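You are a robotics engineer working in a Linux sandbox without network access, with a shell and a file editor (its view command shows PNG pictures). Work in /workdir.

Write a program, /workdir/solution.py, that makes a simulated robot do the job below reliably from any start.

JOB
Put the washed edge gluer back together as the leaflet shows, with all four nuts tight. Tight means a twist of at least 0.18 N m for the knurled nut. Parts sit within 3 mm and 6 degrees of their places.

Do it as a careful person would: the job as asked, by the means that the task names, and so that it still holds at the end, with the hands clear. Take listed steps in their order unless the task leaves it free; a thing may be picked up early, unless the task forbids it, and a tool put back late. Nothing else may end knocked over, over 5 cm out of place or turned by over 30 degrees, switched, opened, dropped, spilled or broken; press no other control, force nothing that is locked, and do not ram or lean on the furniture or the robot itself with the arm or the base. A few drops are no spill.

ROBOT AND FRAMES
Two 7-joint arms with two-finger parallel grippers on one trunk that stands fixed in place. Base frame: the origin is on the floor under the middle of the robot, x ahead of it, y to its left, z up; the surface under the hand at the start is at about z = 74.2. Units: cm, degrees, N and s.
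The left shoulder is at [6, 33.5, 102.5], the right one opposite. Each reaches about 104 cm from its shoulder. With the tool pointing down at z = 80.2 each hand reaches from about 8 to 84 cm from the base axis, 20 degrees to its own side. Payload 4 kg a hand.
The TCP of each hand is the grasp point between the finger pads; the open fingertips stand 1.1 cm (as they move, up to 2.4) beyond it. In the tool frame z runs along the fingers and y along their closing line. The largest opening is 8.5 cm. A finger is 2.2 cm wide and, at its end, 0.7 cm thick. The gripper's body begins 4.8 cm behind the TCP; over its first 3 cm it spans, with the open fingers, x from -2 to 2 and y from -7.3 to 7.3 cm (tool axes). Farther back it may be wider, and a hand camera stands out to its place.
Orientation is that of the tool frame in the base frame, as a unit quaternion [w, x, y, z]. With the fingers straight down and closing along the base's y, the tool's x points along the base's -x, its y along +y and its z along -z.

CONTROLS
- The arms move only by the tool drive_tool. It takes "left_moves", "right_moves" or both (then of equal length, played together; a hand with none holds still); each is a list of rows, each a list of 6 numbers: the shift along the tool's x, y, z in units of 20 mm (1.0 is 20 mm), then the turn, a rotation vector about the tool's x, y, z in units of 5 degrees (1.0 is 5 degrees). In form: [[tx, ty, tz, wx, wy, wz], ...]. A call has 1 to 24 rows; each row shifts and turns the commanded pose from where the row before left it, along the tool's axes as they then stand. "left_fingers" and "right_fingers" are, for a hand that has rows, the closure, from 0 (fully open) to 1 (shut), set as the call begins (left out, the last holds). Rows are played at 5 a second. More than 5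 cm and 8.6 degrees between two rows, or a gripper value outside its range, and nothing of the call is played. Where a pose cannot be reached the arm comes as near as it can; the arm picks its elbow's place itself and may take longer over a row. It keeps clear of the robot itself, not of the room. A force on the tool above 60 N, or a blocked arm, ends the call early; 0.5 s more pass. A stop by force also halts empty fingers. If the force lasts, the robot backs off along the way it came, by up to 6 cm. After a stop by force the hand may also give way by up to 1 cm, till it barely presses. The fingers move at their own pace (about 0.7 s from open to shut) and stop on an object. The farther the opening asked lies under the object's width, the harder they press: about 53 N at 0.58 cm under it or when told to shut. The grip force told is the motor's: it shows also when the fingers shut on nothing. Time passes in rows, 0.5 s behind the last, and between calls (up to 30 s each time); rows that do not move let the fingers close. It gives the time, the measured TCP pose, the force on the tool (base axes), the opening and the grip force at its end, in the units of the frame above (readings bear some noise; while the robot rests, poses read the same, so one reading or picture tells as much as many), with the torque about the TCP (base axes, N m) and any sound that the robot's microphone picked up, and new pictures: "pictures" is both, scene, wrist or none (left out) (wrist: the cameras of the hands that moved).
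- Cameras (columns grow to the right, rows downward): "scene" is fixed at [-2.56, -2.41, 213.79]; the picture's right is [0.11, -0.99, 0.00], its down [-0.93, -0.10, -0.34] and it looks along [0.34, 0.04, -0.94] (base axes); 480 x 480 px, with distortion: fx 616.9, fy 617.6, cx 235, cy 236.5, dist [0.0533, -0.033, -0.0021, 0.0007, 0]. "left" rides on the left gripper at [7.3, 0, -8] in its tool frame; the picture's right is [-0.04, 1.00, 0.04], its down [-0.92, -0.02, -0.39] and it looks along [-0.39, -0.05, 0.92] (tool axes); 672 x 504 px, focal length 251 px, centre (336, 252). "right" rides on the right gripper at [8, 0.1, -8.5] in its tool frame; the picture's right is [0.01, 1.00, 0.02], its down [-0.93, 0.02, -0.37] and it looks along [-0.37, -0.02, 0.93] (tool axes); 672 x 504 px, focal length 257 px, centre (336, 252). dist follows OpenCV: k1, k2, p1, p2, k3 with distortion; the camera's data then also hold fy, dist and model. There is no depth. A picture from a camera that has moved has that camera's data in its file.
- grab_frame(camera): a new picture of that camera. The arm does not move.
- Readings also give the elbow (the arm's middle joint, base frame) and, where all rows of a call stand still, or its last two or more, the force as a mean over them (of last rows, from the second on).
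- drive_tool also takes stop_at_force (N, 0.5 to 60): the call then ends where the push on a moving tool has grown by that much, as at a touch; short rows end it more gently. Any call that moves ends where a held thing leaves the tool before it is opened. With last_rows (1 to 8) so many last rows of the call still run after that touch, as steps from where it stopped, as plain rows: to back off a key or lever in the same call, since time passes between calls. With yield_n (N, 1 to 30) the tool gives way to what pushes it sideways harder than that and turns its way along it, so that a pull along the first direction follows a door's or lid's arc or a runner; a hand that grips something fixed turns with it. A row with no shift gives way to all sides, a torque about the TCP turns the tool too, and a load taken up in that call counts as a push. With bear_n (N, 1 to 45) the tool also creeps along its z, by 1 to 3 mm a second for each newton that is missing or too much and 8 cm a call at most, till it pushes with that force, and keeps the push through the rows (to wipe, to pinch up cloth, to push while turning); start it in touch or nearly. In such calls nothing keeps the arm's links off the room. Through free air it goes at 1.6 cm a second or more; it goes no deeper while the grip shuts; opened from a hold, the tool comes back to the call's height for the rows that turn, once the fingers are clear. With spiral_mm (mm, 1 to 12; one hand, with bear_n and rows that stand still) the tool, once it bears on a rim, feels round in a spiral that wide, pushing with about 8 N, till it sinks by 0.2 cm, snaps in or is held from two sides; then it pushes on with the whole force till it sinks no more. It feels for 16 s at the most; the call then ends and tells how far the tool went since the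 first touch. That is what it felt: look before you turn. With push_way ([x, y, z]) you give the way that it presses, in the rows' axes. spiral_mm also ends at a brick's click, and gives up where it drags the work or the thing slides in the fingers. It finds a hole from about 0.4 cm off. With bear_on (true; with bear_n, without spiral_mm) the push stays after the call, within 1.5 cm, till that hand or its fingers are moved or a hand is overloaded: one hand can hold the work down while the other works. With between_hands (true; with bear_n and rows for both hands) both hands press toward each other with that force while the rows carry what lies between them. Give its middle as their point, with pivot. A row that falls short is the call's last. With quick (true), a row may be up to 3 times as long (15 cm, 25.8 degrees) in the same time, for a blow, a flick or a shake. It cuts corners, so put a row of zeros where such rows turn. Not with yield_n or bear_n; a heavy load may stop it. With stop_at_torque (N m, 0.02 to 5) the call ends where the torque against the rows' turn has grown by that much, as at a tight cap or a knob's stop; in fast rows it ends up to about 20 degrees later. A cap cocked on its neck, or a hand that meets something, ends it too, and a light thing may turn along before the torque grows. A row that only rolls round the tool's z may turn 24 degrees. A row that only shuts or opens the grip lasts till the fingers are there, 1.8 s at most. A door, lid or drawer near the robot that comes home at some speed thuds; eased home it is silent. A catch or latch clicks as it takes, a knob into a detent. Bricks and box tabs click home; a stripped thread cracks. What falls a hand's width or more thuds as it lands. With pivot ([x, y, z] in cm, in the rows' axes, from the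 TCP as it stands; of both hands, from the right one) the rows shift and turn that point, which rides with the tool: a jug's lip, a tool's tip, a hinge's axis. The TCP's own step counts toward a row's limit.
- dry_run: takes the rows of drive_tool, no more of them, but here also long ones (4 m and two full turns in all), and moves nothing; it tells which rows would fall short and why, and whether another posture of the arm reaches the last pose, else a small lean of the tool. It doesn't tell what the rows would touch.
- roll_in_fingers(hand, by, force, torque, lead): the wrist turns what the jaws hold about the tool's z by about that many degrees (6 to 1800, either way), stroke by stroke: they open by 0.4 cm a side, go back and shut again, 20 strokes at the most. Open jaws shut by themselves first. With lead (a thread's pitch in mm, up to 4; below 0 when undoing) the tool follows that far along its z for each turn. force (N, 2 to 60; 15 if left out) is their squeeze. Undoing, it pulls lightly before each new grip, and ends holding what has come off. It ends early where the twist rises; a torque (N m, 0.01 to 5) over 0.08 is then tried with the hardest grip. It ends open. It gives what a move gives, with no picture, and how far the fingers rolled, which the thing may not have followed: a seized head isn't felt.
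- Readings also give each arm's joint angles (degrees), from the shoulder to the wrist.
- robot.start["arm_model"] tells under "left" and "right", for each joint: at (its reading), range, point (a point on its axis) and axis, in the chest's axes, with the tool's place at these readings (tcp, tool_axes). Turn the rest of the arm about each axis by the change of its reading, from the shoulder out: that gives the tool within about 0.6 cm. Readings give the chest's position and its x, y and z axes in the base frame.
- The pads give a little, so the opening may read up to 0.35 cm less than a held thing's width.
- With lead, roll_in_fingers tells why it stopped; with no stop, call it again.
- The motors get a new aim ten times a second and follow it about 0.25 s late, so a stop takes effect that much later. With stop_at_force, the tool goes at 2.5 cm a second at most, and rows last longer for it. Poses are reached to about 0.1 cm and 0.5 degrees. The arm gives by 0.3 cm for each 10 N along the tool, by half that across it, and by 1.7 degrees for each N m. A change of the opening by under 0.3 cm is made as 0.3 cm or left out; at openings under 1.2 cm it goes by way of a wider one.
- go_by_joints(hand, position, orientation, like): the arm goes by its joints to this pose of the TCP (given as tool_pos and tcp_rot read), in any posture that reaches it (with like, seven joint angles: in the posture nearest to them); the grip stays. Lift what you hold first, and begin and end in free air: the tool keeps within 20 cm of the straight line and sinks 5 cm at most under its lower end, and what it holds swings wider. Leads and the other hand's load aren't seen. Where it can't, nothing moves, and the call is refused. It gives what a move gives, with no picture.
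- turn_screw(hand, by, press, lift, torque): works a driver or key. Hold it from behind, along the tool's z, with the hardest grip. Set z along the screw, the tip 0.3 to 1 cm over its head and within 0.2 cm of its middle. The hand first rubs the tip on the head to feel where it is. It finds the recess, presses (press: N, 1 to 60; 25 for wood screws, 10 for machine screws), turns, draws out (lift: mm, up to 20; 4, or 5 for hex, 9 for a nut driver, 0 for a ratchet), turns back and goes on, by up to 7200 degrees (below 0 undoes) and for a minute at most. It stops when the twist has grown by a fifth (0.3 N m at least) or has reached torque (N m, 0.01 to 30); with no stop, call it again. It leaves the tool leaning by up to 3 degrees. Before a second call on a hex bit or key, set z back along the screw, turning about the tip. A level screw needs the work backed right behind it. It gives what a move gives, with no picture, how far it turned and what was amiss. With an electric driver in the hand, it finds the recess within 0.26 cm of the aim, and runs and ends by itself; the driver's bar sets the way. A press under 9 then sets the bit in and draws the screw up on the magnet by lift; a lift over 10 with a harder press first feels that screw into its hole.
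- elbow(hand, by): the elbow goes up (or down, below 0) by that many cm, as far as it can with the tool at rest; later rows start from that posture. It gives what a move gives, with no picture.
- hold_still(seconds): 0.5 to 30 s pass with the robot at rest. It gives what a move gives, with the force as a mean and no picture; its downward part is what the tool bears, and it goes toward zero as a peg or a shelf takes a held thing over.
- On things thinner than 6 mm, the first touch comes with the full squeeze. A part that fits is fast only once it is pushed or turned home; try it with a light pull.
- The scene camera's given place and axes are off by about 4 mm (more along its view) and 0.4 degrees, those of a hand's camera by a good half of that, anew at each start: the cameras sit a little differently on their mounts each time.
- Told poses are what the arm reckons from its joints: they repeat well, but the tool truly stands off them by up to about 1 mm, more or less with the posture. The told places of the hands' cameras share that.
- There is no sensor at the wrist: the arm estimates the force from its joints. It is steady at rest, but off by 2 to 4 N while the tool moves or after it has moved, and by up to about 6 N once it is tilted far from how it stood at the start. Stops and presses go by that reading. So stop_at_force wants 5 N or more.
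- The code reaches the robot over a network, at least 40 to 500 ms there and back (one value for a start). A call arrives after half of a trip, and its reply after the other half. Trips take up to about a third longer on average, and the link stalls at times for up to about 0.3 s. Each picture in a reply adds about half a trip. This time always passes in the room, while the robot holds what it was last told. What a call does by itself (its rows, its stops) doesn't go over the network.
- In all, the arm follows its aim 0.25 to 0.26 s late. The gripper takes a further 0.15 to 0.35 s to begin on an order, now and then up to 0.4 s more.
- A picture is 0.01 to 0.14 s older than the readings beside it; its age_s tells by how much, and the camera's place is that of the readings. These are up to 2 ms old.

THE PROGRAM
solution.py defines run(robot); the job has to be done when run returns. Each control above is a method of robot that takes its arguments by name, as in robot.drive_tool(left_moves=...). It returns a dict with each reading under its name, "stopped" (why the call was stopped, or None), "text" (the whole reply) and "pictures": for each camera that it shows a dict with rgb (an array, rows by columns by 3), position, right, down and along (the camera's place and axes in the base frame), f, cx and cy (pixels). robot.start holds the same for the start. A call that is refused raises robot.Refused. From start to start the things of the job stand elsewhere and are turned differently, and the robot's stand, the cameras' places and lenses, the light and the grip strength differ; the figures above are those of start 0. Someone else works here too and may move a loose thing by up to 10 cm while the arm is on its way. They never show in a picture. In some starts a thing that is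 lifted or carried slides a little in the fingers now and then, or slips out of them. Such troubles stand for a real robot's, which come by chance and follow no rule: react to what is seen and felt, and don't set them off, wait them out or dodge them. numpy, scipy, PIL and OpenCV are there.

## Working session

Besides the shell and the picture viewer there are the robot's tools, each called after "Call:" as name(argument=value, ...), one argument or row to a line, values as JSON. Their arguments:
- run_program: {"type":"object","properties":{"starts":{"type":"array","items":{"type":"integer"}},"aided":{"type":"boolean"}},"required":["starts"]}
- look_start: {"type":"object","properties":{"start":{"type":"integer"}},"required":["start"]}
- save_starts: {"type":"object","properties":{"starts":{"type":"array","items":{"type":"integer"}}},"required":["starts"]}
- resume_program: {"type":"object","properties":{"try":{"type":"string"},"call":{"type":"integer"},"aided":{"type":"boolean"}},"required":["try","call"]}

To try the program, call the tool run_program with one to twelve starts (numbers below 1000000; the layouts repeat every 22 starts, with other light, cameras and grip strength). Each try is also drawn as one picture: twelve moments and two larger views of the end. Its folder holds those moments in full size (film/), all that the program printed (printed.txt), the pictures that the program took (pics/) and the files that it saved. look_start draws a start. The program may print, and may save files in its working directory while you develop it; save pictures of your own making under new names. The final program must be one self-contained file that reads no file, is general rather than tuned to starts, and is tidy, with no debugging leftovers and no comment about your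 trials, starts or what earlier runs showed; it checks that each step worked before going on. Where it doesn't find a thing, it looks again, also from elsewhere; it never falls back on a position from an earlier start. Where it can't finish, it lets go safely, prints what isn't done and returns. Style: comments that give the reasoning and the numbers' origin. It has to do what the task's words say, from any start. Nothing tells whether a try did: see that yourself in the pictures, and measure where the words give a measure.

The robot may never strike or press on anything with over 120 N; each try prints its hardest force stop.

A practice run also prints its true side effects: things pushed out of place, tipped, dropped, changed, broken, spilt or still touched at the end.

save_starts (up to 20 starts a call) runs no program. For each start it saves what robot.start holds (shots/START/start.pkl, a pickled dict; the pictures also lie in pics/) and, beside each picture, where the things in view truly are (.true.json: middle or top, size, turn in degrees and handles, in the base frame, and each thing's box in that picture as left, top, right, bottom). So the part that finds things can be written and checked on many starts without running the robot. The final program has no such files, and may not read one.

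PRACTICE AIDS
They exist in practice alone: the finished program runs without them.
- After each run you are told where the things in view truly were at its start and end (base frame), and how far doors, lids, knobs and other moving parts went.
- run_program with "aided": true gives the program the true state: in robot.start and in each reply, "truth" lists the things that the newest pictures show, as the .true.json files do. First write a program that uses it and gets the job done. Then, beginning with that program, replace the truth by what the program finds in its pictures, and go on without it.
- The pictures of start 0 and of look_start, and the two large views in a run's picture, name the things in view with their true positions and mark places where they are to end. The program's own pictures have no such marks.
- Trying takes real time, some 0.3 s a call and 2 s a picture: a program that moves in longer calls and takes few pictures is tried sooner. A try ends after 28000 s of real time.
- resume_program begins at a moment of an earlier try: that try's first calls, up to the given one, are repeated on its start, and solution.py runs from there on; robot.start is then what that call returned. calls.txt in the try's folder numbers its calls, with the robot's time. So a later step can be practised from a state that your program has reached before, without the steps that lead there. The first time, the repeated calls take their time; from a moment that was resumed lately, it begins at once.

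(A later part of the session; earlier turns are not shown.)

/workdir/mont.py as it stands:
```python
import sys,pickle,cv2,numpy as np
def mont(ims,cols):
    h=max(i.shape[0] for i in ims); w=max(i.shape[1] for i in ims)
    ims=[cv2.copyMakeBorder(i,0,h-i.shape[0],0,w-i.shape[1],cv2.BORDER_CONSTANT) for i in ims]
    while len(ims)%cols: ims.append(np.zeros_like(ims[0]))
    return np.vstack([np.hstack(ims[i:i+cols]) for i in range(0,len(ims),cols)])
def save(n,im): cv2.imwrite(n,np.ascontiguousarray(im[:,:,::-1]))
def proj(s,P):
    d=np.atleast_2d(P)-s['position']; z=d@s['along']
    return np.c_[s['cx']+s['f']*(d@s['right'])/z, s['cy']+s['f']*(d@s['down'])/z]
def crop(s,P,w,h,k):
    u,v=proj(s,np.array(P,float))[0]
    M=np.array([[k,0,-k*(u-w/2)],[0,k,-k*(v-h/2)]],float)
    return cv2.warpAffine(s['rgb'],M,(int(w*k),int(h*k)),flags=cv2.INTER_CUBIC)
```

View /workdir/v/a.png

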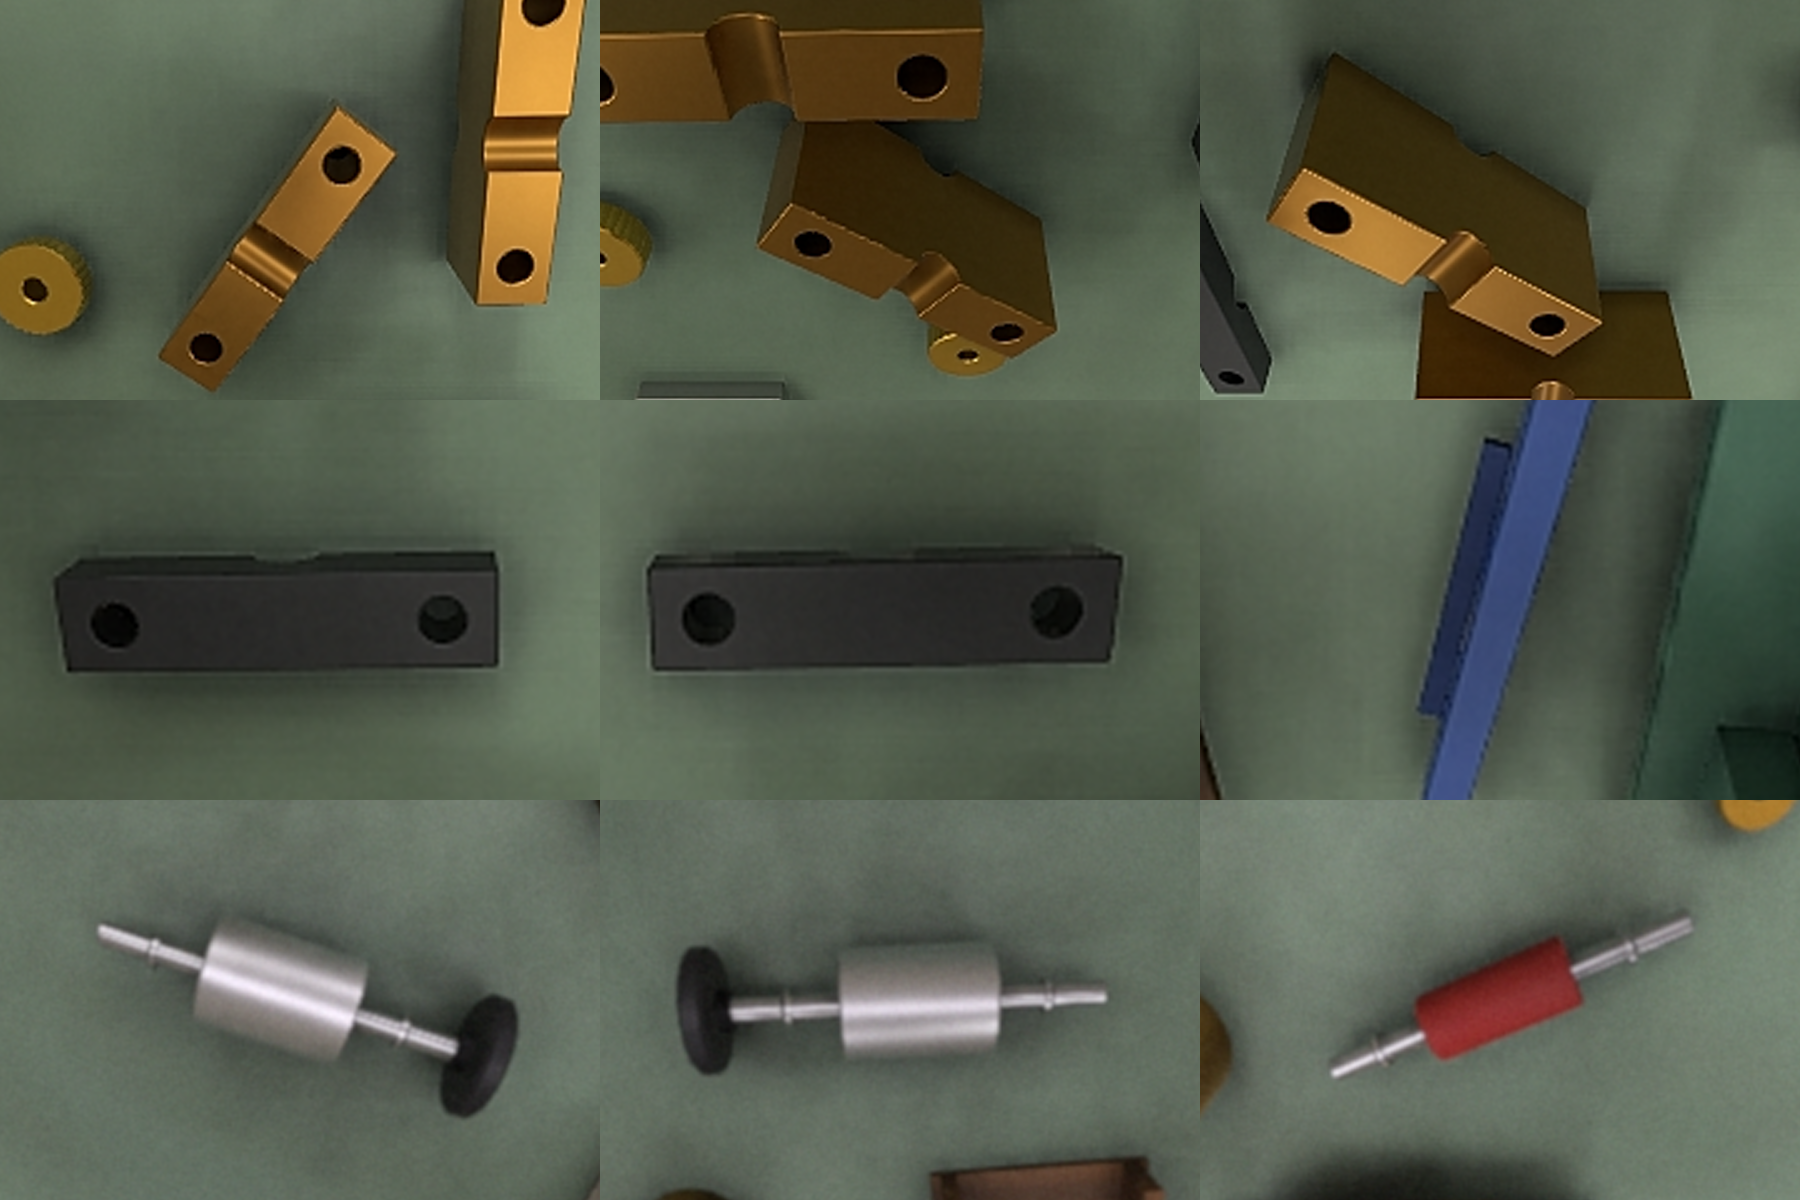

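```bash
cd /workdir; mkdir -p src; cat > src/10_geom.py <<'E'
import itertools

import cv2
import numpy as np
from scipy import ndimage
from scipy.spatial.transform import Rotation

# ----------------------------------------------------------------------------------------------
# Poses: 4 x 4 matrices, lengths in cm, angles in degrees
# ----------------------------------------------------------------------------------------------
X, Y, Z = np.eye(3)


def turn(vector):
    return Rotation.from_rotvec(vector, degrees=True).as_matrix()


def turn_vector(matrix):
    return Rotation.from_matrix(matrix).as_rotvec(degrees=True)


def pose(position=(0, 0, 0), rotation=np.eye(3)):
    matrix = np.eye(4)
    matrix[:3, :3], matrix[:3, 3] = rotation, position
    return matrix


def spun(vector):
    return pose(rotation=turn(vector))


def inverse(matrix):
    return pose(-matrix[:3, :3].T @ matrix[:3, 3], matrix[:3, :3].T)


def apply(matrix, points):
    return np.asarray(points, float) @ matrix[:3, :3].T + matrix[:3, 3]


def raised(matrix, height):
    return pose(height * Z) @ matrix


def unit(vectors):
    return vectors / np.maximum(np.linalg.norm(vectors, axis=-1, keepdims=True), 1e-9)


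def wrap(angle):
    return (angle + 180) % 360 - 180


def heading(vector):
    return np.degrees(np.arctan2(vector[1], vector[0]))


def angle_between(a, b):
    return np.degrees(np.arccos(np.clip(unit(a) @ unit(b), -1, 1)))


def gap(a, b):
    """Distance and angle between two poses."""
    return np.linalg.norm(a[:3, 3] - b[:3, 3]), np.linalg.norm(turn_vector(a[:3, :3].T @ b[:3, :3]))


E
cat > dev0.py <<'E'
exec(open('src/10_geom.py').read())
import pickle
from mont import mont, save
class Shape:
    def __init__(s,step=0.25):
        s.boxes=[];s.cyls=[];s.P=[];s.T=[];s.cuts=[];s.step=step;s.limbs=[]
    def line(s,a,b):
        a,b=np.array(a,float),np.array(b,float)
        n=max(1,int(np.linalg.norm(b-a)/s.step+0.2137))
        t=(np.arange(n)+.5)[:,None]/n
        s.P.append(a+(b-a)*t); s.T.append(np.tile(unit(b-a),(n,1)))
    def ring(s,axis,c,r,a0=0,a1=360):
        n=max(6,int(max(14*(a1-a0)/360,np.radians(a1-a0)*r/s.step)))
        t=np.radians(a0+(a1-a0)*(np.arange(n)+.5)/n)[:,None]
        u,v=np.eye(3)[(axis+1)%3],np.eye(3)[(axis+2)%3]
        s.P.append(np.array(c)+r*(np.cos(t)*u+np.sin(t)*v)); s.T.append(np.cos(t)*v-np.sin(t)*u)
    def box(s,xs,ys,zs,edges=True,foot=True):
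        sp=[sorted(xs),sorted(ys),sorted(zs)]
        s.boxes.append(np.array(sp,float).T)
        if not edges: return
        for ax in range(3):
            for a,b in itertools.product(sp[(ax+1)%3],sp[(ax+2)%3]):
                e=[np.roll([c,a,b],ax) for c in sp[ax]]
                if foot or max(e[0][2],e[1][2])>sp[2][0]: s.line(*e)
    def cyl(s,axis,c,r,span,rings=(0,1),limb=True):
        c=np.array(c,float); span=list(span)
        s.cyls.append((axis,c,r,sorted(span)))
        if limb: s.limbs.append(s.cyls[-1])
        for k in rings: s.ring(axis,c+np.eye(3)[axis]*span[k],r)
    def notch(s,xs,z,r,up):
        s.cuts.append((sorted(xs),z,r))
        for x in xs: s.ring(0,(x,0,z),r,*((0,180) if up else (180,360)))
        for y in (-r,r): s.line((xs[0],y,z),(xs[1],y,z))
    def done(s):
        s.P=np.vstack(s.P);s.T=np.vstack(s.T)
        s.keep=np.ones(len(s.P),bool)
        for xs,z,r in s.cuts:
            s.keep&=~((s.P[:,0]>xs[0]-.01)&(s.P[:,0]<xs[1]+.01)&(np.hypot(s.P[:,1],s.P[:,2]-z)<r-.01))
        return s
    def edges(s,eye):
        P,T=[s.P],[s.T]
        for axis,c,r,span in s.limbs:
            a=np.eye(3)[axis]; d=(eye-c)*(1-a); D=np.linalg.norm(d); k=min(r/D,.999)
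            n=max(1,int((span[1]-span[0])/s.step+.2137)); t=span[0]+(span[1]-span[0])*(np.arange(n)+.5)[:,None]/n
            for sg in (-1,1):
                P.append(c+r*(k*d+sg*np.sqrt(1-k*k)*np.cross(a,d))/D+t*a);T.append(np.tile(a,(n,1)))
        P=np.vstack(P)
        return P,np.vstack(T),np.r_[s.keep,np.ones(len(P)-len(s.keep),bool)]
    def hides(s,P,eye,grow=-0.02):
        d=eye-P; d=np.where(abs(d)<1e-9,1e-9,d); hid=np.zeros(len(P),bool)
        for lo,hi in s.boxes:
            a,b=(lo-grow-P)/d,(hi+grow-P)/d
            hid|=np.maximum(np.minimum(a,b).max(1),0)<np.minimum(np.maximum(a,b).min(1),1)
        for axis,c,r,span in s.cyls:
            m=1-np.eye(3)[axis]; o=(P-c)*m; e=d*m
            A=(e*e).sum(1);B=(o*e).sum(1);q=B*B-A*((o*o).sum(1)-(r+grow)**2); w=np.sqrt(np.maximum(q,0))
            a,b=(span[0]-grow-P[:,axis])/d[:,axis],(span[1]+grow-P[:,axis])/d[:,axis]
            hid|=(q>0)&(np.maximum(np.maximum((-B-w)/A,np.minimum(a,b)),0)<np.minimum((-B+w)/A,np.maximum(a,b)))
        return hid
def gripper(w):
    g=Shape()
    for sg in (-1,1):
        g.box((-1.2,1.2),(sg*w/2,sg*(w/2+1.6)),(-3,1.2+1.2*(1-(w/8.5)**2)),False)
        g.box((-2,2),(sg*w/2*.8,sg*(w/2+5)),(-8,-1.5),False)
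    g.box((-3.8,3.8),(-5,5),(-12,-6),False)
    return g
class View:
    def __init__(s,d):
        s.d=d; s.rgb=d['rgb']; s.f=d['f']; s.c=np.array([d['cx'],d['cy']])-.5
        s.told=pose(d['position'],Rotation.from_matrix(np.c_[d['right'],d['down'],d['along']]).as_matrix())
        s.img=cv2.GaussianBlur(s.rgb.astype(np.float32),(0,0),0.6)
        s.tool=pose(*d['tcp']); s.grip=gripper(d['width']); s.fix=np.eye(4); s.own=np.zeros(3)
    @property
    def cam(s): return pose(s.own)@s.told@s.fix
    def project(s,P):
        Q=apply(inverse(s.cam),P); return s.c+s.f*Q[...,:2]/np.maximum(Q[...,2:],.1)
def search(v,uv,n,reach):
    o=np.arange(-reach-1,reach+1.01,.5); t=np.c_[-n[:,1],n[:,0]]
    prof=0
    for k in (-1,0,1):
        m=(uv[:,None]+o[None,:,None]*n[:,None]+k*t[:,None]).astype(np.float32)
        prof=prof+cv2.remap(v.img,m,None,cv2.INTER_CUBIC,borderMode=cv2.BORDER_REPLICATE)/3
    g=np.linalg.norm(prof[:,2:]-prof[:,:-2],axis=2); mid=g[:,1:-1]; o=o[2:-2]
    peak=(mid>=g[:,:-2])&(mid>g[:,2:])&(mid>3)
    sc=peak*np.sqrt(mid)*np.exp(-.5*(o/(.7*reach))**2)
    k=sc.argmax(1); i=np.arange(len(k)); a,b,c=g[i,k],g[i,k+1],g[i,k+2]
    return o[k]+.25*(a-c)/np.minimum(a-2*b+c,-1e-6),b*(sc[i,k]>0)
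def visible(sh,T,sc,v,others=()):
    eye=apply(inverse(T),v.cam[:3,3])/sc
    P,Tn,ok=sh.edges(eye); ok=ok&~sh.hides(P,eye)
    W=apply(T,P*sc); uv=v.project(W)
    ok&=(uv>3).all(1)&(uv<np.array(v.rgb.shape[1::-1])-4).all(1)
    Ti=inverse(v.tool); ok&=~v.grip.hides(apply(Ti,W),apply(Ti,v.cam[:3,3]),.25)
    for o,To in others:
        Ti=inverse(To); ok&=~o.hides(apply(Ti,W)/sc,apply(Ti,v.cam[:3,3])/sc,.1)
    d=v.project(W+.01*Tn@T[:3,:3].T)-uv
    d=unit(d); return P,W,uv,np.c_[-d[:,1],d[:,0]],ok,eye
def fit(build,dims,free,T,sc,views,reaches,sig_pose,sig_cam=(1e-6,1e-6),sig_own=1e-6,others=(),sig_dim=.3):
    dims=dict(dims); nf=len(free); N=12+nf+3*len(views)
    for reach in reaches:
        sh=build(dims); pert=[build({**dims,k:dims[k]+1e-5}) for k in free]
        Js,rs,ws=[],[],[]
        for vi,v in enumerate(views):
            P,W,uv,n,ok,eye=visible(sh,T,sc,v,others)
            if ok.sum()<2: continue
            W,uv,n=W[ok],uv[ok],n[ok]
            off,st=search(v,uv,n,reach)
            Q=apply(inverse(v.cam),W); g=np.c_[n,-(n*Q[:,:2]).sum(1)/Q[:,2]]*v.f/Q[:,2:]; gw=g@v.cam[:3,:3].T
            J=np.zeros((len(W),N)); J[:,:3]=gw; J[:,3:6]=np.radians(np.cross(W-T[:3,3],gw)); J[:,6:9]=-g; J[:,9:12]=-np.radians(np.cross(Q,g))
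            for k,p in enumerate(pert):
                P2=p.edges(eye)[0]
                if len(P2)==len(P): J[:,12+k]=(gw*((P2-P)[ok]@T[:3,:3].T)).sum(1)*sc/1e-5
            J[:,12+nf+3*vi:15+nf+3*vi]=-gw
            Js.append(J);rs.append(off*(st>0));ws.append(st/(st+10))
        J,r,w0=np.vstack(Js),np.concatenate(rs),np.concatenate(ws)
        sig=np.r_[sig_pose,[sig_cam[0]]*3,[sig_cam[1]]*3,[sig_dim]*nf,[sig_own]*3*len(views)]
        cur=np.r_[np.zeros(12+nf),np.concatenate([v.own for v in views])*(sig_own>1e-5)]
        x=np.zeros(N)
        for it in range(4):
            w=w0/(1+((r-J@x)/(reach*.3))**2)**2
            x=np.linalg.solve(J.T@(J*w[:,None])+np.diag(1/sig**2),J.T@(w*r)-cur/sig**2)
        T=pose(T[:3,3]+x[:3],turn(x[3:6])@T[:3,:3])
        for vi,v in enumerate(views):
            v.fix=v.fix@pose(x[6:9],turn(x[9:12])); v.own=v.own+x[12+nf+3*vi:15+nf+3*vi]
        for k,nm in enumerate(free): dims[nm]+=x[12+k]
    e=(r-J@x)[w0>0]
    print('n',len(r),'found',(w0>0).mean().round(2),'med',np.median(abs(e)).round(3),'pos',T[:3,3].round(3),'rot',Rotation.from_matrix(T[:3,:3]).as_euler('ZYX',degrees=True).round(2),{k:round(float(dims[k]),3) for k in free})
    return T,dims
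def overlay(sh,T,sc,v,size=(600,500),margin=8):
    P,W,uv,n,ok,eye=visible(sh,T,sc,v); lo=np.maximum(uv.min(0)-margin,0);hi=np.minimum(uv.max(0)+margin,v.rgb.shape[1::-1])
    k=min(size[0]/(hi-lo)[0],size[1]/(hi-lo)[1])
    im=cv2.warpAffine(v.rgb,np.array([[k,0,-k*lo[0]],[0,k,-k*lo[1]]]),size,flags=cv2.INTER_CUBIC)
    for p in (uv[ok]-lo)*k: cv2.circle(im,(int(p[0]*16),int(p[1]*16)),14,(255,0,255),-1,cv2.LINE_AA,4)
    return im
def frame(d):
    s=Shape(); D=type('D',(),d)
    s.box((-8.1,8.1),(-D.py,D.py),(0,D.pz))
    for sg in (-1,1):
        xs=(sg*D.c0,sg*D.c1)
        s.box(xs,(-D.cy,D.cy),(D.pz,D.cz)); s.notch(xs,D.cz,D.nr,False)
        for t in (-1,1):
            s.cyl(2,(sg*D.sx,t*D.sy,0),D.sr,(D.cz,D.sz-.15),rings=(0,)); s.ring(2,(sg*D.sx,t*D.sy,D.sz),D.sr2)
            s.box((sg*D.l0,sg*D.l1),(t*D.ly0,t*D.ly1),(D.pz,D.lz))
        s.box((sg*D.m0,sg*D.m1),(-D.my,D.my),(D.pz,D.lz))
        s.box((sg*D.w0,sg*D.w1),(D.wy0,D.wy1),(D.pz,D.wz))
    s.box((D.ax0,D.ax1),(D.ay0,D.ay1),(D.pz,D.az)); s.box((D.bx0,D.bx1),(D.by0,D.by1),(D.pz,D.bz))
    for y in (D.ap0,D.ap1): s.cyl(2,(D.apx,y,0),D.pr,(D.az,D.apz-.1),rings=(0,)); s.ring(2,(D.apx,y,D.apz),D.pr2)
    for y in (D.bp0,D.bp1): s.cyl(2,(D.bpx,y,0),D.pr,(D.bz,D.bpz-.1),rings=(0,)); s.ring(2,(D.bpx,y,D.bpz),D.pr2)
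    return s.done()
FD=dict(py=10,pz=.8,c0=5.15,c1=6.65,cy=3.33,cz=4.5,nr=.5,sx=5.9,sy=2.5,sr=.3,sr2=.22,sz=10.35,l0=2.2,l1=3.1,ly0=3,ly1=3.3,lz=1.3,m0=3.8,m1=4.1,my=1.2,w0=3.9,w1=5.15,wy0=2.2,wy1=4.1,wz=4.5,
 ax0=-2.1,ax1=2.1,ay0=-9,ay1=-5.1,az=5.6,bx0=-2.1,bx1=2.1,by0=5.1,by1=9,bz=5.6,apx=-1.85,ap0=-8.3,ap1=-5.9,apz=7.8,bpx=-1.85,bp0=5.9,bp1=8.3,bpz=6.3,pr=.25,pr2=.17)
E
cat > t1.py <<'E'
from dev0 import *
S=pickle.load(open('runs/004_start0/shots.pkl','rb'))
V=[View(S[i]) for i in (7,9,13,14)]
T=pose((44.3,2.7,74.2),turn(-94*Z)); sc=1.011
def tri(name,*pts):
    A=np.zeros((3,3));b=np.zeros(3)
    for (x,y) in pts:
        k=(x>=900)+2*(y>=800); v=V[k]; u=np.array([(x%900)/2+110,(y%800)/2])-.25
        d=unit(v.cam[:3,:3]@np.r_[(u-v.c)/v.f,1]); M=np.eye(3)-np.outer(d,d); A+=M;b+=M@v.cam[:3,3]
    print(name,(apply(inverse(T),np.linalg.solve(A,b))/sc).round(2))
tri('plate',(297,241),(1594,318),(265,1390))
tri('plate',(585,646),(1168,590),(690,1123),(1503,1341))
tri('stud',(279,467),(1455,379),(374,1482),(1104,976))
tri('stud',(616,627),(1279,686),(551,1183),(1565,1236))
tri('pinA0',(534,296),(1563,581),(230,1259))
tri('pinA1',(524,371),(1503,577),(296,1266),(1449,863))
tri('pinB0',(485,638),(1210,539),(607,1283),(1390,1294))
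tri('pinB1',(480,680),(1152,533),(667,1290),(1381,1353))
tri('pedA',(412,373),(1479,466),(329,1342),(1294,908))
tri('pedA',(415,265),(1584,472),(240,1337))
tri('pedB',(403,677),(1138,444),(659,1361),(1287,1353))
tri('cheek',(308,405),(1456,342),(375,1417))
tri('pocket',(341,566),(1262,371),(533,1402),(1207,1214))
E
python3 t1.py
```

```text
plate [ 7.9  -9.84  1.71]
plate [-7.71  9.85  1.54]
stud [ 6.04 -2.46 10.48]
stud [-5.7   2.49 10.57]
pinA0 [-1.72 -8.27  8.27]
pinA1 [-1.65 -5.86  8.28]
pinB0 [-1.56  5.9   7.03]
pinB1 [-1.5   8.26  7.01]
pedA [ 2.29 -5.07  6.34]
pedA [ 2.29 -8.92  6.49]
pedB [2.02 8.94 6.32]
cheek [ 6.68 -3.37  5.04]
pocket [5.22 4.07 5.22]
```

```bash
cd /workdir; cat > t1.py <<'E'
from dev0 import *
S=pickle.load(open('runs/004_start0/shots.pkl','rb')); S6=pickle.load(open('runs/006_start0/shots.pkl','rb'))
V=[View(S[i]) for i in (7,9,13,14)]+[View(s) for s in S6[:13]]
T=pose((44.3,2.7,74.5),turn(-94*Z)); sc=1.011
d=dict(FD,pz=1.0,cz=4.6,az=6,bz=6,apz=8,bpz=6.7,apx=-1.8,bpx=-1.8,wz=4.8)
T,d=fit(frame,d,[],T,sc,V,[10,8,8,6,6,4,4],[1]*3+[1e-6,1e-6,1],(.3,.3))
T,d=fit(frame,d,[k for k in d if k!='sz'],T,sc,V,[5,4,4,3,3,3,2,2,2,2],[1]*3+[.1,.1,1],(.3,.3),.05)
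print(V[0].fix[:3,3],turn_vector(V[0].fix[:3,:3])); print(np.array([v.own for v in V]).T.round(2))
save('v/a.png',mont([overlay(frame(d),T,sc,V[i],(900,750)) for i in (3,6,8,12)],2))
pickle.dump((T,d,V[0].fix),open('fr.pkl','wb'))
E
python3 t1.py
```

```text
n 23869 found 0.99 med 0.913 pos [44.268  2.659 74.494] rot [-94.27  -0.    -0.  ] {}
n 24737 found 0.99 med 0.239 pos [44.263  2.658 74.29 ] rot [-9.443e+01 -4.000e-02  2.000e-02] {'py': 10.012, 'pz': 1.268, 'c0': 5.288, 'c1': 6.792, 'cy': 3.336, 'cz': 4.807, 'nr': 0.53, 'sx': 6.037, 'sy': 2.494, 'sr': 0.275, 'sr2': 0.187, 'l0': 2.193, 'l1': 3.213, 'ly0': 3.115, 'ly1': 3.188, 'lz': 1.303, 'm0': 3.69, 'm1': 4.176, 'my': 1.165, 'w0': 4.033, 'w1': 5.201, 'wy0': 2.214, 'wy1': 4.21, 'wz': 5.178, 'ax0': -1.873, 'ax1': 2.359, 'ay0': -9.145, 'ay1': -5.356, 'az': 6.048, 'bx0': -2.353, 'bx1': 1.865, 'by0': 5.299, 'by1': 9.156, 'bz': 6.014, 'apx': -1.817, 'ap0': -8.436, 'ap1': -6.042, 'apz': 7.993, 'bpx': -1.823, 'bp0': 6.041, 'bp1': 8.444, 'bpz': 6.778, 'pr': 0.222, 'pr2': 0.109}
[ 0.27642476 -0.17810142 -0.21992571] [-0.1336681  -0.01442521  0.00395986]
[[-0.   -0.01  0.01  0.02  0.01 -0.01 -0.01 -0.01 -0.01  0.01 -0.    0.
  -0.   -0.   -0.   -0.01  0.03]
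 [ 0.01 -0.02  0.04  0.02 -0.03 -0.01  0.    0.02 -0.01 -0.    0.   -0.01
  -0.01  0.01  0.   -0.01 -0.01]
 [ 0.01 -0.01  0.03 -0.   -0.01  0.01  0.01 -0.   -0.03 -0.01  0.02 -0.02
   0.01  0.   -0.01  0.   -0.  ]]
```

View /workdir/v/a.png

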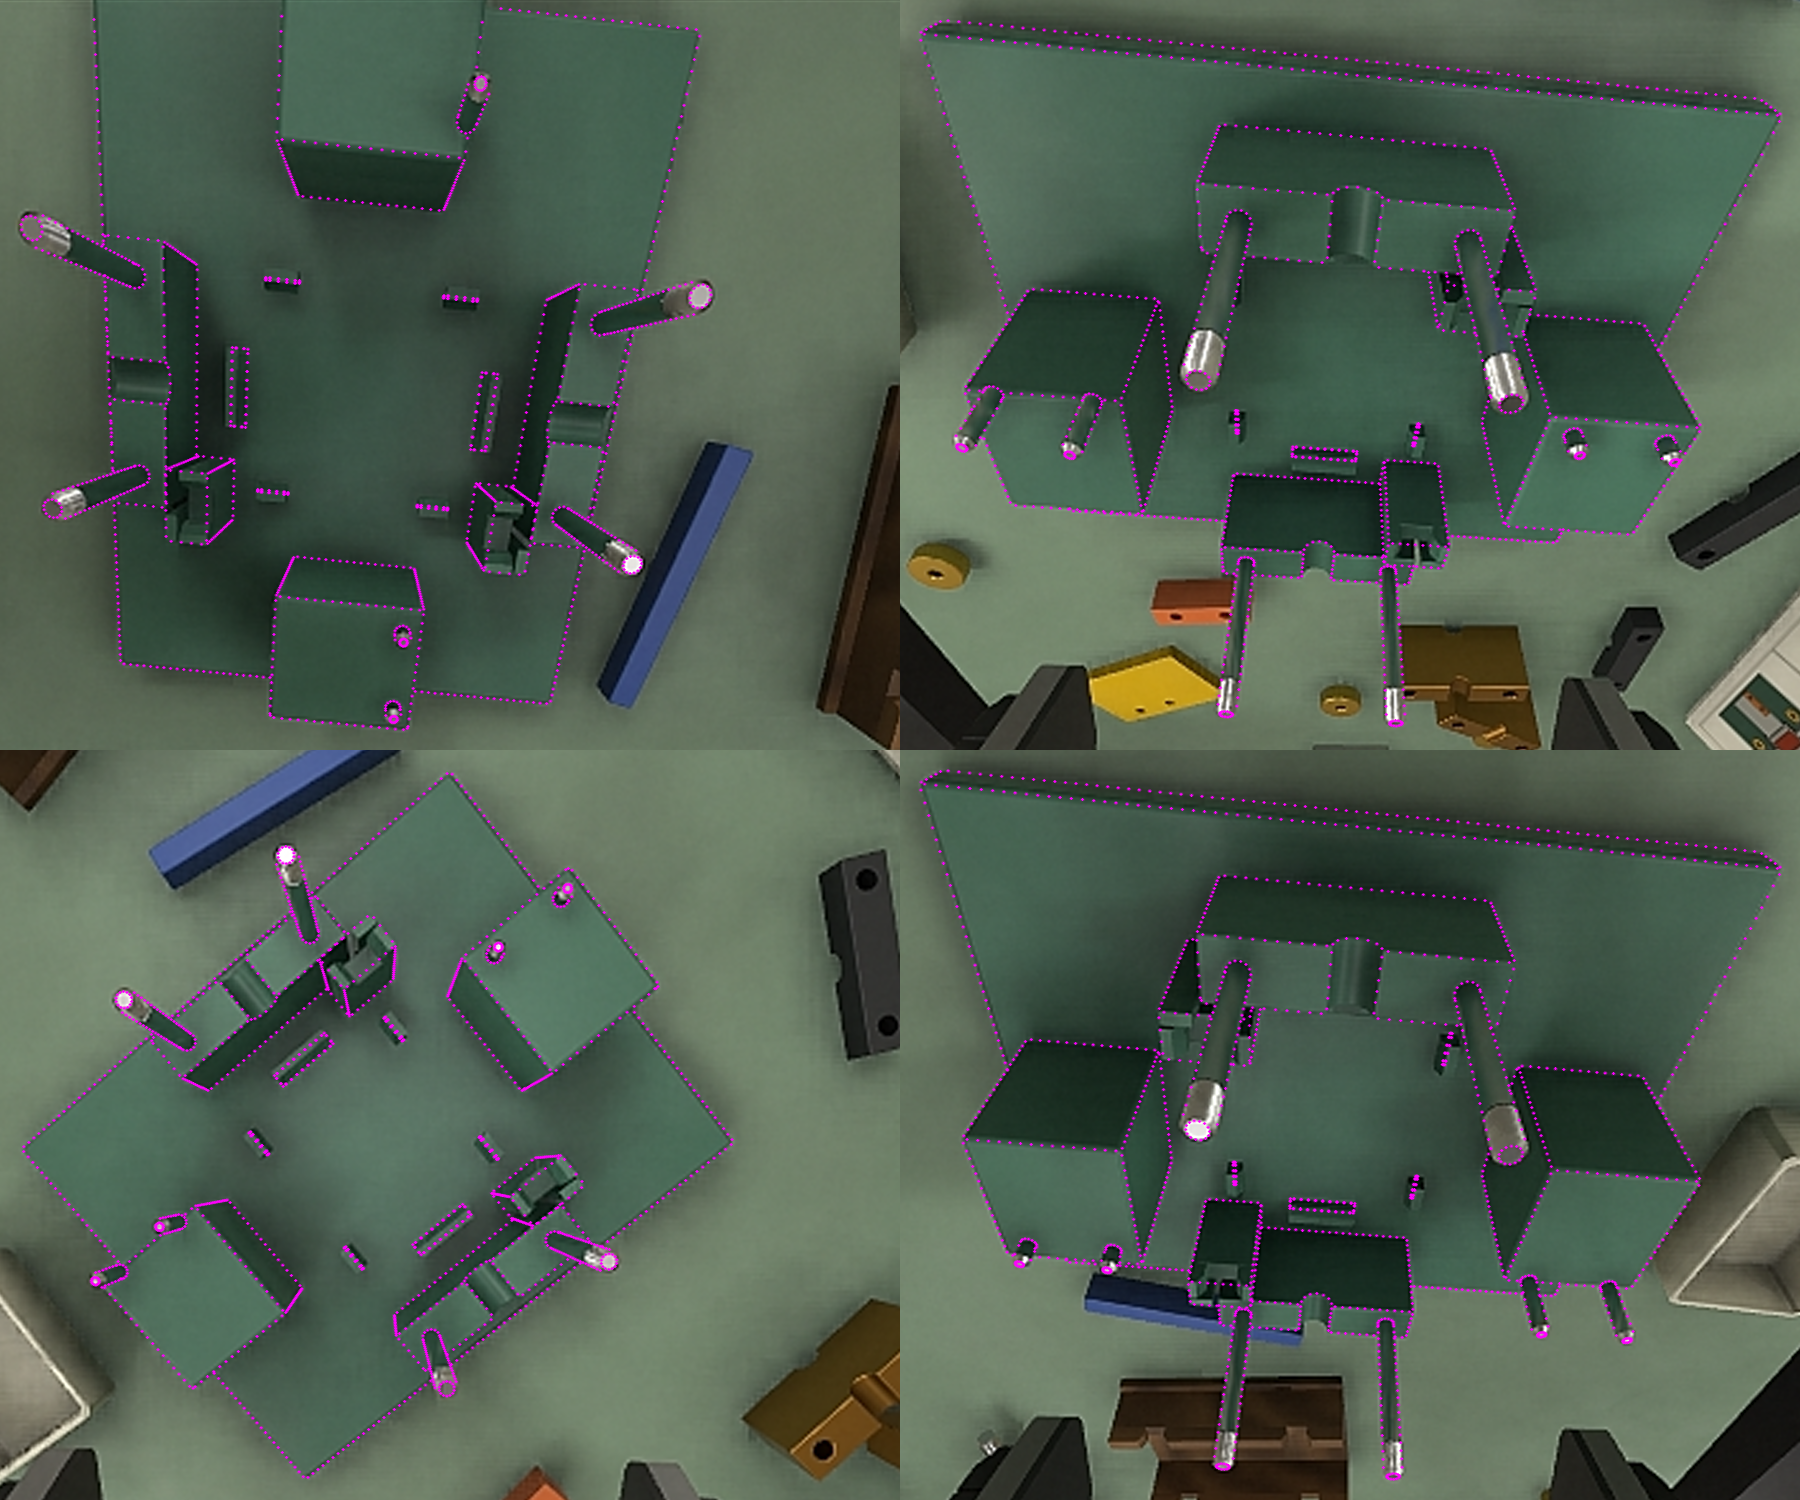

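```bash
cd /workdir; cat > t2.py <<'E'
from dev0 import *
S=pickle.load(open('runs/004_start0/shots.pkl','rb')); S6=pickle.load(open('runs/006_start0/shots.pkl','rb'))
V=[View(S[i]) for i in (7,9,13,14)]+[View(s) for s in S6[:13]]
T,d,fix=pickle.load(open('fr.pkl','rb')); sc=1.011
L=[]
for i,sg in ((3,1),(3,-1),(8,1),(8,-1),(6,1),(5,1),(9,1),(11,-1)):
    v=V[i]; v.fix=fix
    u=v.project(apply(T,np.array([sg*4.6,3.2,5])*sc)); k=7;w=64
    im=cv2.warpAffine(v.rgb,np.array([[k,0,-k*(u[0]-w/2)],[0,k,-k*(u[1]-w/2)]]),(k*w,k*w),flags=cv2.INTER_CUBIC)
    L.append(np.clip(im*2.,0,255).astype(np.uint8))
save('v/a.png',mont(L,4))
E
python3 t2.py
```

```text
(no output)
```

View /workdir/v/a.png

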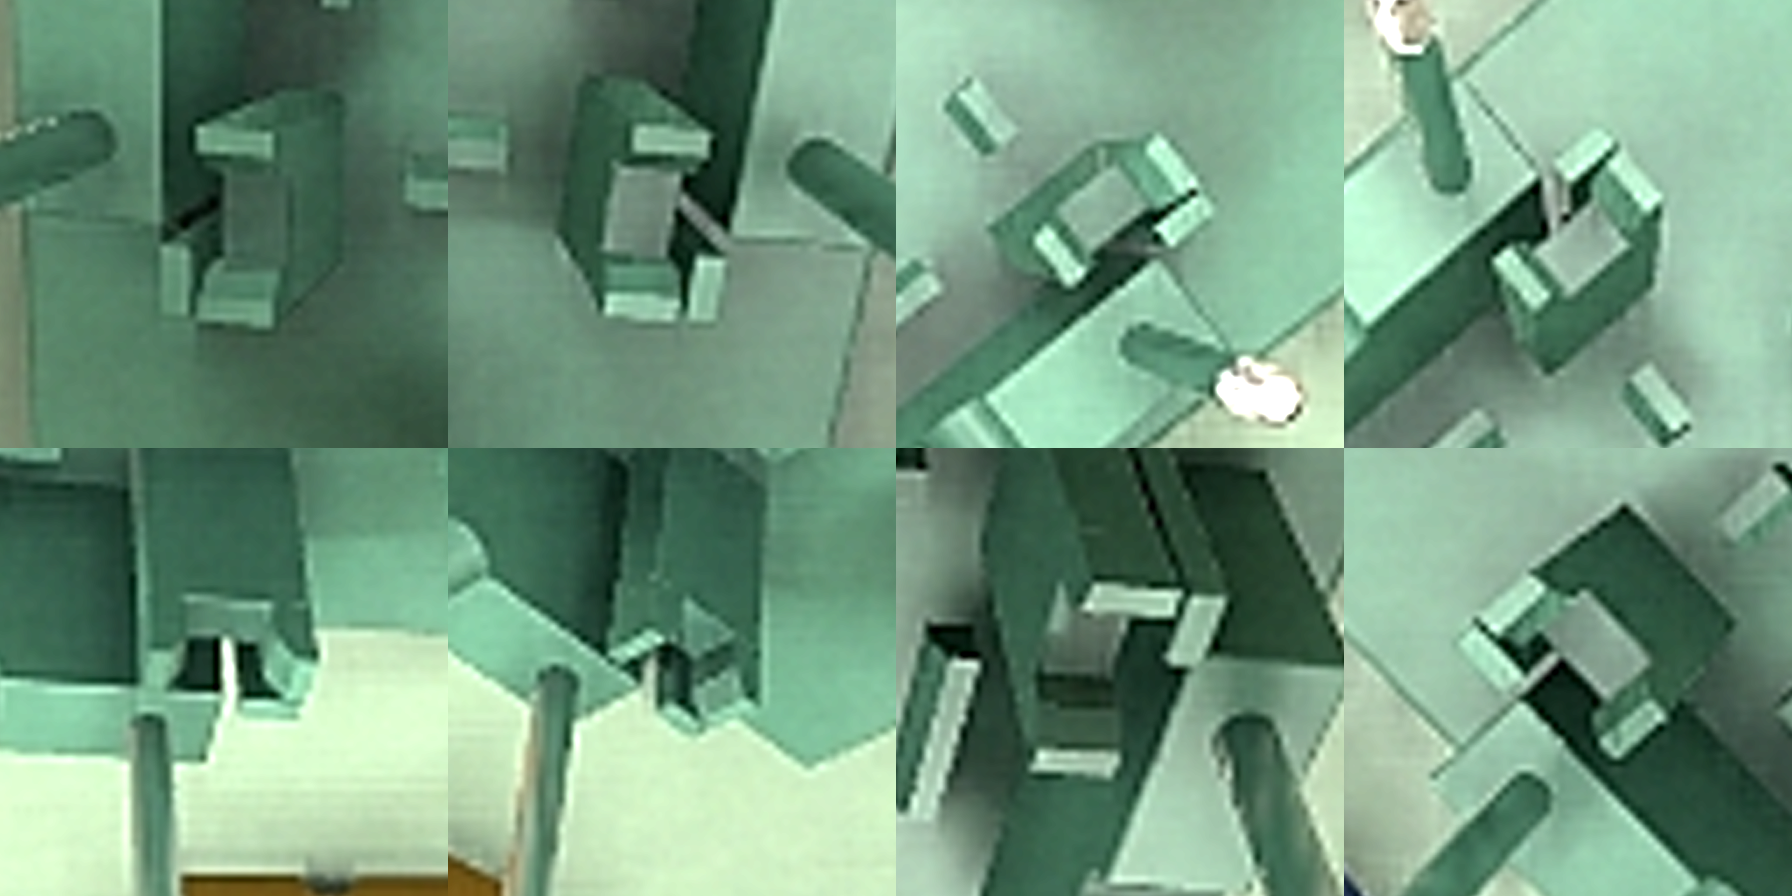

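```bash
cd /workdir; cat >> dev0.py <<'E'
def frame(d):
    s=Shape(); D=type('D',(),d)
    s.box((-D.px,D.px),(-D.py,D.py),(0,D.pz))
    for sg in (-1,1):
        xs=(sg*D.c0,sg*D.c1)
        s.box(xs,(-D.cy,D.cy),(D.pz,D.cz)); s.notch(xs,D.cz,D.nr,False)
        for t in (-1,1):
            s.cyl(2,(sg*D.sx,t*D.sy,0),D.sr,(D.cz,D.sz-.15),rings=(0,)); s.ring(2,(sg*D.sx,t*D.sy,D.sz),D.sr2); s.ring(2,(sg*D.sx,t*D.sy,D.tz),D.sr+.01)
            s.box((sg*D.l0,sg*D.l1),(t*D.ly0,t*D.ly1),(D.pz,D.lz))
        s.box((sg*D.m0,sg*D.m1),(-D.my,D.my),(D.pz,D.lz))
        xs=(sg*D.w0,sg*D.w1)
        s.box(xs,(D.wy0,D.wy1),(D.pz,D.wf),False)
        for x in xs:
            for y in (D.wy0,D.wy1): s.line((x,y,D.pz),(x,y,D.wz))
            s.line((x,D.wa,D.wf),(x,D.wb,D.wf))
        for y in (D.wy0,D.wy1,D.wc,D.wd): s.line((xs[0],y,D.wz),(xs[1],y,D.wz))
        for y in (D.wa,D.wb): s.line((xs[0],y,D.wf),(xs[1],y,D.wf))
        s.box(xs,(D.wy0,D.wc),(D.pz,D.wz),False);s.box(xs,(D.wy1,D.wd),(D.pz,D.wz),False)
        s.box((sg*D.e0,sg*D.e1),(D.ey0,D.wy1),(D.pz,D.wz))
    s.box((D.ax0,D.ax1),(D.ay0,D.ay1),(D.pz,D.az)); s.box((D.bx0,D.bx1),(D.by0,D.by1),(D.pz,D.bz))
    for y in (D.ap0,D.ap1): s.cyl(2,(D.apx,y,0),D.pr,(D.az,D.apz-.1),rings=(0,)); s.ring(2,(D.apx,y,D.apz),D.pr2)
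    for y in (D.bp0,D.bp1): s.cyl(2,(D.bpx,y,0),D.pr,(D.bz,D.bpz-.1),rings=(0,)); s.ring(2,(D.bpx,y,D.bpz),D.pr2)
    return s.done()
def bar(d):
    s=Shape(.15); D=type('D',(),d); s.box((-D.x,D.x),(-D.y,D.y),(0,D.z))
    for y in (D.h0,D.h1): s.ring(2,(D.hx,y,D.z),D.hr)
    if 'nt' in d: s.notch((-D.x,D.x),D.z,D.nt,False)
    if 'nb' in d: s.notch((-D.x,D.x),0,D.nb,True)
    return s.done()
def nut(d):
    s=Shape(.15); D=type('D',(),d); s.cyl(2,(0,0,0),D.r,(0,D.z)); s.ring(2,(0,0,D.z),D.hr); return s.done()
def wiper(d):
    s=Shape(.15); D=type('D',(),d); s.box((-D.x,D.x),(-D.y,D.y),(0,D.z)); s.box((D.l0,D.l1),(D.ly,-D.y),(D.lz0,D.lz)); return s.done()
def pan(d):
    s=Shape(.15); D=type('D',(),d)
    for sg in (-1,1):
        s.box((sg*D.xi,sg*D.x),(-D.yi,D.yi),(0,D.z),False); s.box((-D.xi,D.xi),(sg*D.yi,sg*D.y),(0,D.z),False)
        for x,y,z in ((D.x,D.y,D.z),(D.x,D.y,0),(D.xi,D.yi,D.z)):
            s.line((sg*x,-2.2,z),(sg*x,2.2,z)); s.line((-3,sg*y,z),(3,sg*y,z))
    return s.done()
def roller(d):
    s=Shape(.15); D=type('D',(),d); o=(0,0,0)
    s.cyl(0,o,D.r,(-D.l,D.l)); s.cyl(0,o,D.sr,(D.s0,D.s1))
    for c in (D.c0,D.c1): s.cyl(0,o,D.cr,(c-D.cw,c+D.cw))
    if 'wr' in d: s.cyl(0,o,D.wr,(D.s1,D.w1))
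    return s.done()
E
cat > t3.py <<'E'
from dev0 import *
S=pickle.load(open('runs/004_start0/shots.pkl','rb')); S6=pickle.load(open('runs/006_start0/shots.pkl','rb'))
V4=[View(S[i]) for i in (7,9,13,14)]; V6=[View(s) for s in S6]
T,d,fix=pickle.load(open('fr.pkl','rb')); sc=1.017
for v in V4+V6[:37]: v.fix=fix
d={k:v*1.011/sc for k,v in d.items()}
d.update(px=8.05,lz=1.65,ly0=2.9,ly1=3.2,l0=2.15,l1=3.15,m0=3.75,m1=4.05,w1=4.8,wf=4.05,wa=2.65,wb=3.75,wc=2.5,wd=3.9,e0=4.9,e1=5.2,ey0=3.45,tz=9.4)
V=V4+V6[:13]
T,d=fit(frame,d,[k for k in d if k!='sz'],T,sc,V,[2]*8,[1]*3+[.1,.1,1],(.3,.3),.05)
for v in V6[13:37]: v.fix=V[0].fix
z=T[2,3]
def go(name,b,d,xy,yaw,views,dz=0,sig=[1,1,1e-6,1e-6,1e-6,1]):
    print(name); T=pose((*xy,z+dz),turn(yaw*Z))
    T,_=fit(b,d,[],T,sc,views,[8,6,4,4],sig)
    T,d=fit(b,d,list(d),T,sc,views,[5,4,3,3,2,2,2,2],sig,sig_own=.03)
    return [overlay(b(d),T,sc,v,(440,330)) for v in views[:2]]
L=[]
L+=go('block',bar,dict(x=.75,y=3.32,z=3.45,h0=-2.5,h1=2.5,hx=0,hr=.4,nt=.53,nb=.53),(53.2,-20.8),-126,V6[13:17])
L+=go('cap',bar,dict(x=.75,y=3.32,z=1.3,h0=-2.5,h1=2.5,hx=0,hr=.4,nb=.53),(60,-16.2),-178,V6[25:29]+V6[13:17])
L+=go('guide',bar,dict(x=.65,y=2.26,z=1.7,h0=-1.2,h1=1.2,hx=0,hr=.33),(38,-11.8),94,V6[17:21]+V4)
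L+=go('deliv',bar,dict(x=2.65,y=4,z=.75,h0=-.3,h1=2.1,hx=-1.8,hr=.33),(33.1,-21.8),120,V6[17:25])
L+=go('feed',bar,dict(x=2.65,y=3.6,z=.75,h0=-2.5,h1=-.1,hx=-1.8,hr=.33),(45.8,-34.7),-178,V6[21:25]+V6[17:21])
L+=go('nut',nut,dict(r=1.22,z=1.15,hr=.33),(44.8,-22.7),0,V6[13:25])
L+=go('wiper',wiper,dict(x=4.72,y=.45,z=1.5,l0=-2.7,l1=2.7,ly=-1,lz0=0,lz=.5),(50.25,13.75),165,V6[33:35]+V6[:13]+V4)
L+=go('pan',pan,dict(x=3.6,y=2.75,z=2.85,xi=3.35,yi=2.5),(28.1,6.7),82,V6[29:33])
for nm,d,xy,yaw,dz,VV in (('press',dict(r=1.33,l=2.6,sr=.45,s0=-7.13,s1=7.13,c0=-4.95,c1=4.95,cw=.15,cr=.7),(36.9,40.6),22,1.35,V6[41:45]),('glue',dict(r=2.15,l=2.6,sr=.45,s0=-7.13,s1=7.5,c0=-4.95,c1=4.95,cw=.15,cr=.7,wr=2.45,w1=8.5),(63.3,31.5),91,2.3,V6[37:41])):
    T=pose((*xy,z+dz),turn(yaw*Z)); print(nm)
    if nm=='glue':
        for v in VV: v.fix=V6[41].fix
    T,_=fit(roller,d,[],T,sc,VV,[8,6,4,4],[1,1,1,1e-6,1,1],(.05,.05))
    T,d=fit(roller,d,list(d),T,sc,VV,[4,3,3,2,2,2],[1,1,1,1e-6,1,1],(.05,.05),.03)
    L+=[overlay(roller(d),T,sc,v,(440,330)) for v in VV[:2]]
save('v/a.png',mont(L,4))
E
python3 t3.py | grep -v '{}'
```

```text
n 26012 found 0.99 med 0.212 pos [44.262  2.662 74.314] rot [-9.44e+01 -2.00e-02  2.00e-02] {'py': 9.992, 'pz': 1.206, 'c0': 5.275, 'c1': 6.769, 'cy': 3.327, 'cz': 4.758, 'nr': 0.529, 'sx': 6.02, 'sy': 2.487, 'sr': 0.275, 'sr2': 0.186, 'l0': 2.217, 'l1': 3.164, 'ly0': 2.83, 'ly1': 3.355, 'lz': 1.68, 'm0': 3.686, 'm1': 4.221, 'my': 1.147, 'w0': 4.027, 'w1': 4.768, 'wy0': 2.198, 'wy1': 4.194, 'wz': 5.15, 'ax0': -1.864, 'ax1': 2.354, 'ay0': -9.118, 'ay1': -5.341, 'az': 5.998, 'bx0': -2.337, 'bx1': 1.859, 'by0': 5.283, 'by1': 9.13, 'bz': 5.965, 'apx': -1.812, 'ap0': -8.412, 'ap1': -6.025, 'apz': 7.936, 'bpx': -1.817, 'bp0': 6.023, 'bp1': 8.42, 'bpz': 6.729, 'pr': 0.221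, 'pr2': 0.108, 'px': 8.098, 'wf': 4.283, 'wa': 2.706, 'wb': 3.717, 'wc': 2.454, 'wd': 3.952, 'e0': 4.881, 'e1': 5.192, 'ey0': 3.464, 'tz': 9.325}
block
n 1111 found 0.97 med 0.212 pos [ 53.238 -20.769  74.314] rot [-125.39    0.      0.  ] {'x': 0.745, 'y': 3.336, 'z': 3.448, 'h0': -2.492, 'h1': 2.489, 'hx': -0.001, 'hr': 0.359, 'nt': 0.533, 'nb': 0.487}
cap
n 1656 found 1.0 med 0.14 pos [ 60.074 -16.16   74.314] rot [-178.07   -0.      0.  ] {'x': 0.755, 'y': 3.335, 'z': 1.271, 'h0': -2.486, 'h1': 2.489, 'hx': 0.006, 'hr': 0.362, 'nb': 0.503}
guide
n 1284 found 0.97 med 0.111 pos [ 37.968 -11.81   74.314] rot [94.45  0.    0.  ] {'x': 0.652, 'y': 2.264, 'z': 1.714, 'h0': -1.185, 'h1': 1.189, 'hx': -0.0, 'hr': 0.288}
deliv
n 1563 found 1.0 med 0.081 pos [ 33.088 -21.827  74.314] rot [119.65   0.     0.  ] {'x': 2.675, 'y': 4.001, 'z': 0.728, 'h0': -0.285, 'h1': 2.106, 'hx': -1.807, 'hr': 0.293}
feed
n 1598 found 1.0 med 0.154 pos [ 45.853 -34.731  74.314] rot [-177.81   -0.      0.  ] {'x': 2.67, 'y': 3.623, 'z': 0.708, 'h0': -2.492, 'h1': -0.099, 'hx': -1.811, 'hr': 0.301}
nut
n 1177 found 0.98 med 0.27 pos [ 44.851 -22.662  74.314] rot [ 0. -0. -0.] {'r': 1.176, 'z': 1.127, 'hr': 0.346}
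wiper
n 4856 found 0.99 med 0.126 pos [50.214 13.832 74.314] rot [165.55   0.     0.  ] {'x': 4.75, 'y': 0.448, 'z': 1.48, 'l0': -2.855, 'l1': 2.824, 'ly': -1.002, 'lz0': 0.255, 'lz': 0.255}
pan
n 1242 found 1.0 med 0.162 pos [28.095  6.744 74.314] rot [82.06  0.   -0.  ] {'x': 3.618, 'y': 2.764, 'z': 2.731, 'xi': 3.39, 'yi': 2.525}
press
n 1400 found 0.97 med 0.288 pos [36.859 40.618 75.854] rot [21.66  2.1   0.85] {'r': 1.272, 'l': 2.749, 'sr': 0.253, 's0': -6.887, 's1': 6.948, 'c0': -4.798, 'c1': 4.934, 'cw': 0.101, 'cr': 0.675}
glue
n 2128 found 0.88 med 0.36 pos [63.254 31.627 76.457] rot [ 9.085e+01 -3.000e-02  1.980e+00] {'r': 2.051, 'l': 2.57, 'sr': 0.364, 's0': -7.218, 's1': 7.617, 'c0': -4.936, 'c1': 4.798, 'cw': 0.001, 'cr': 0.697, 'wr': 2.403, 'w1': 8.288}
```

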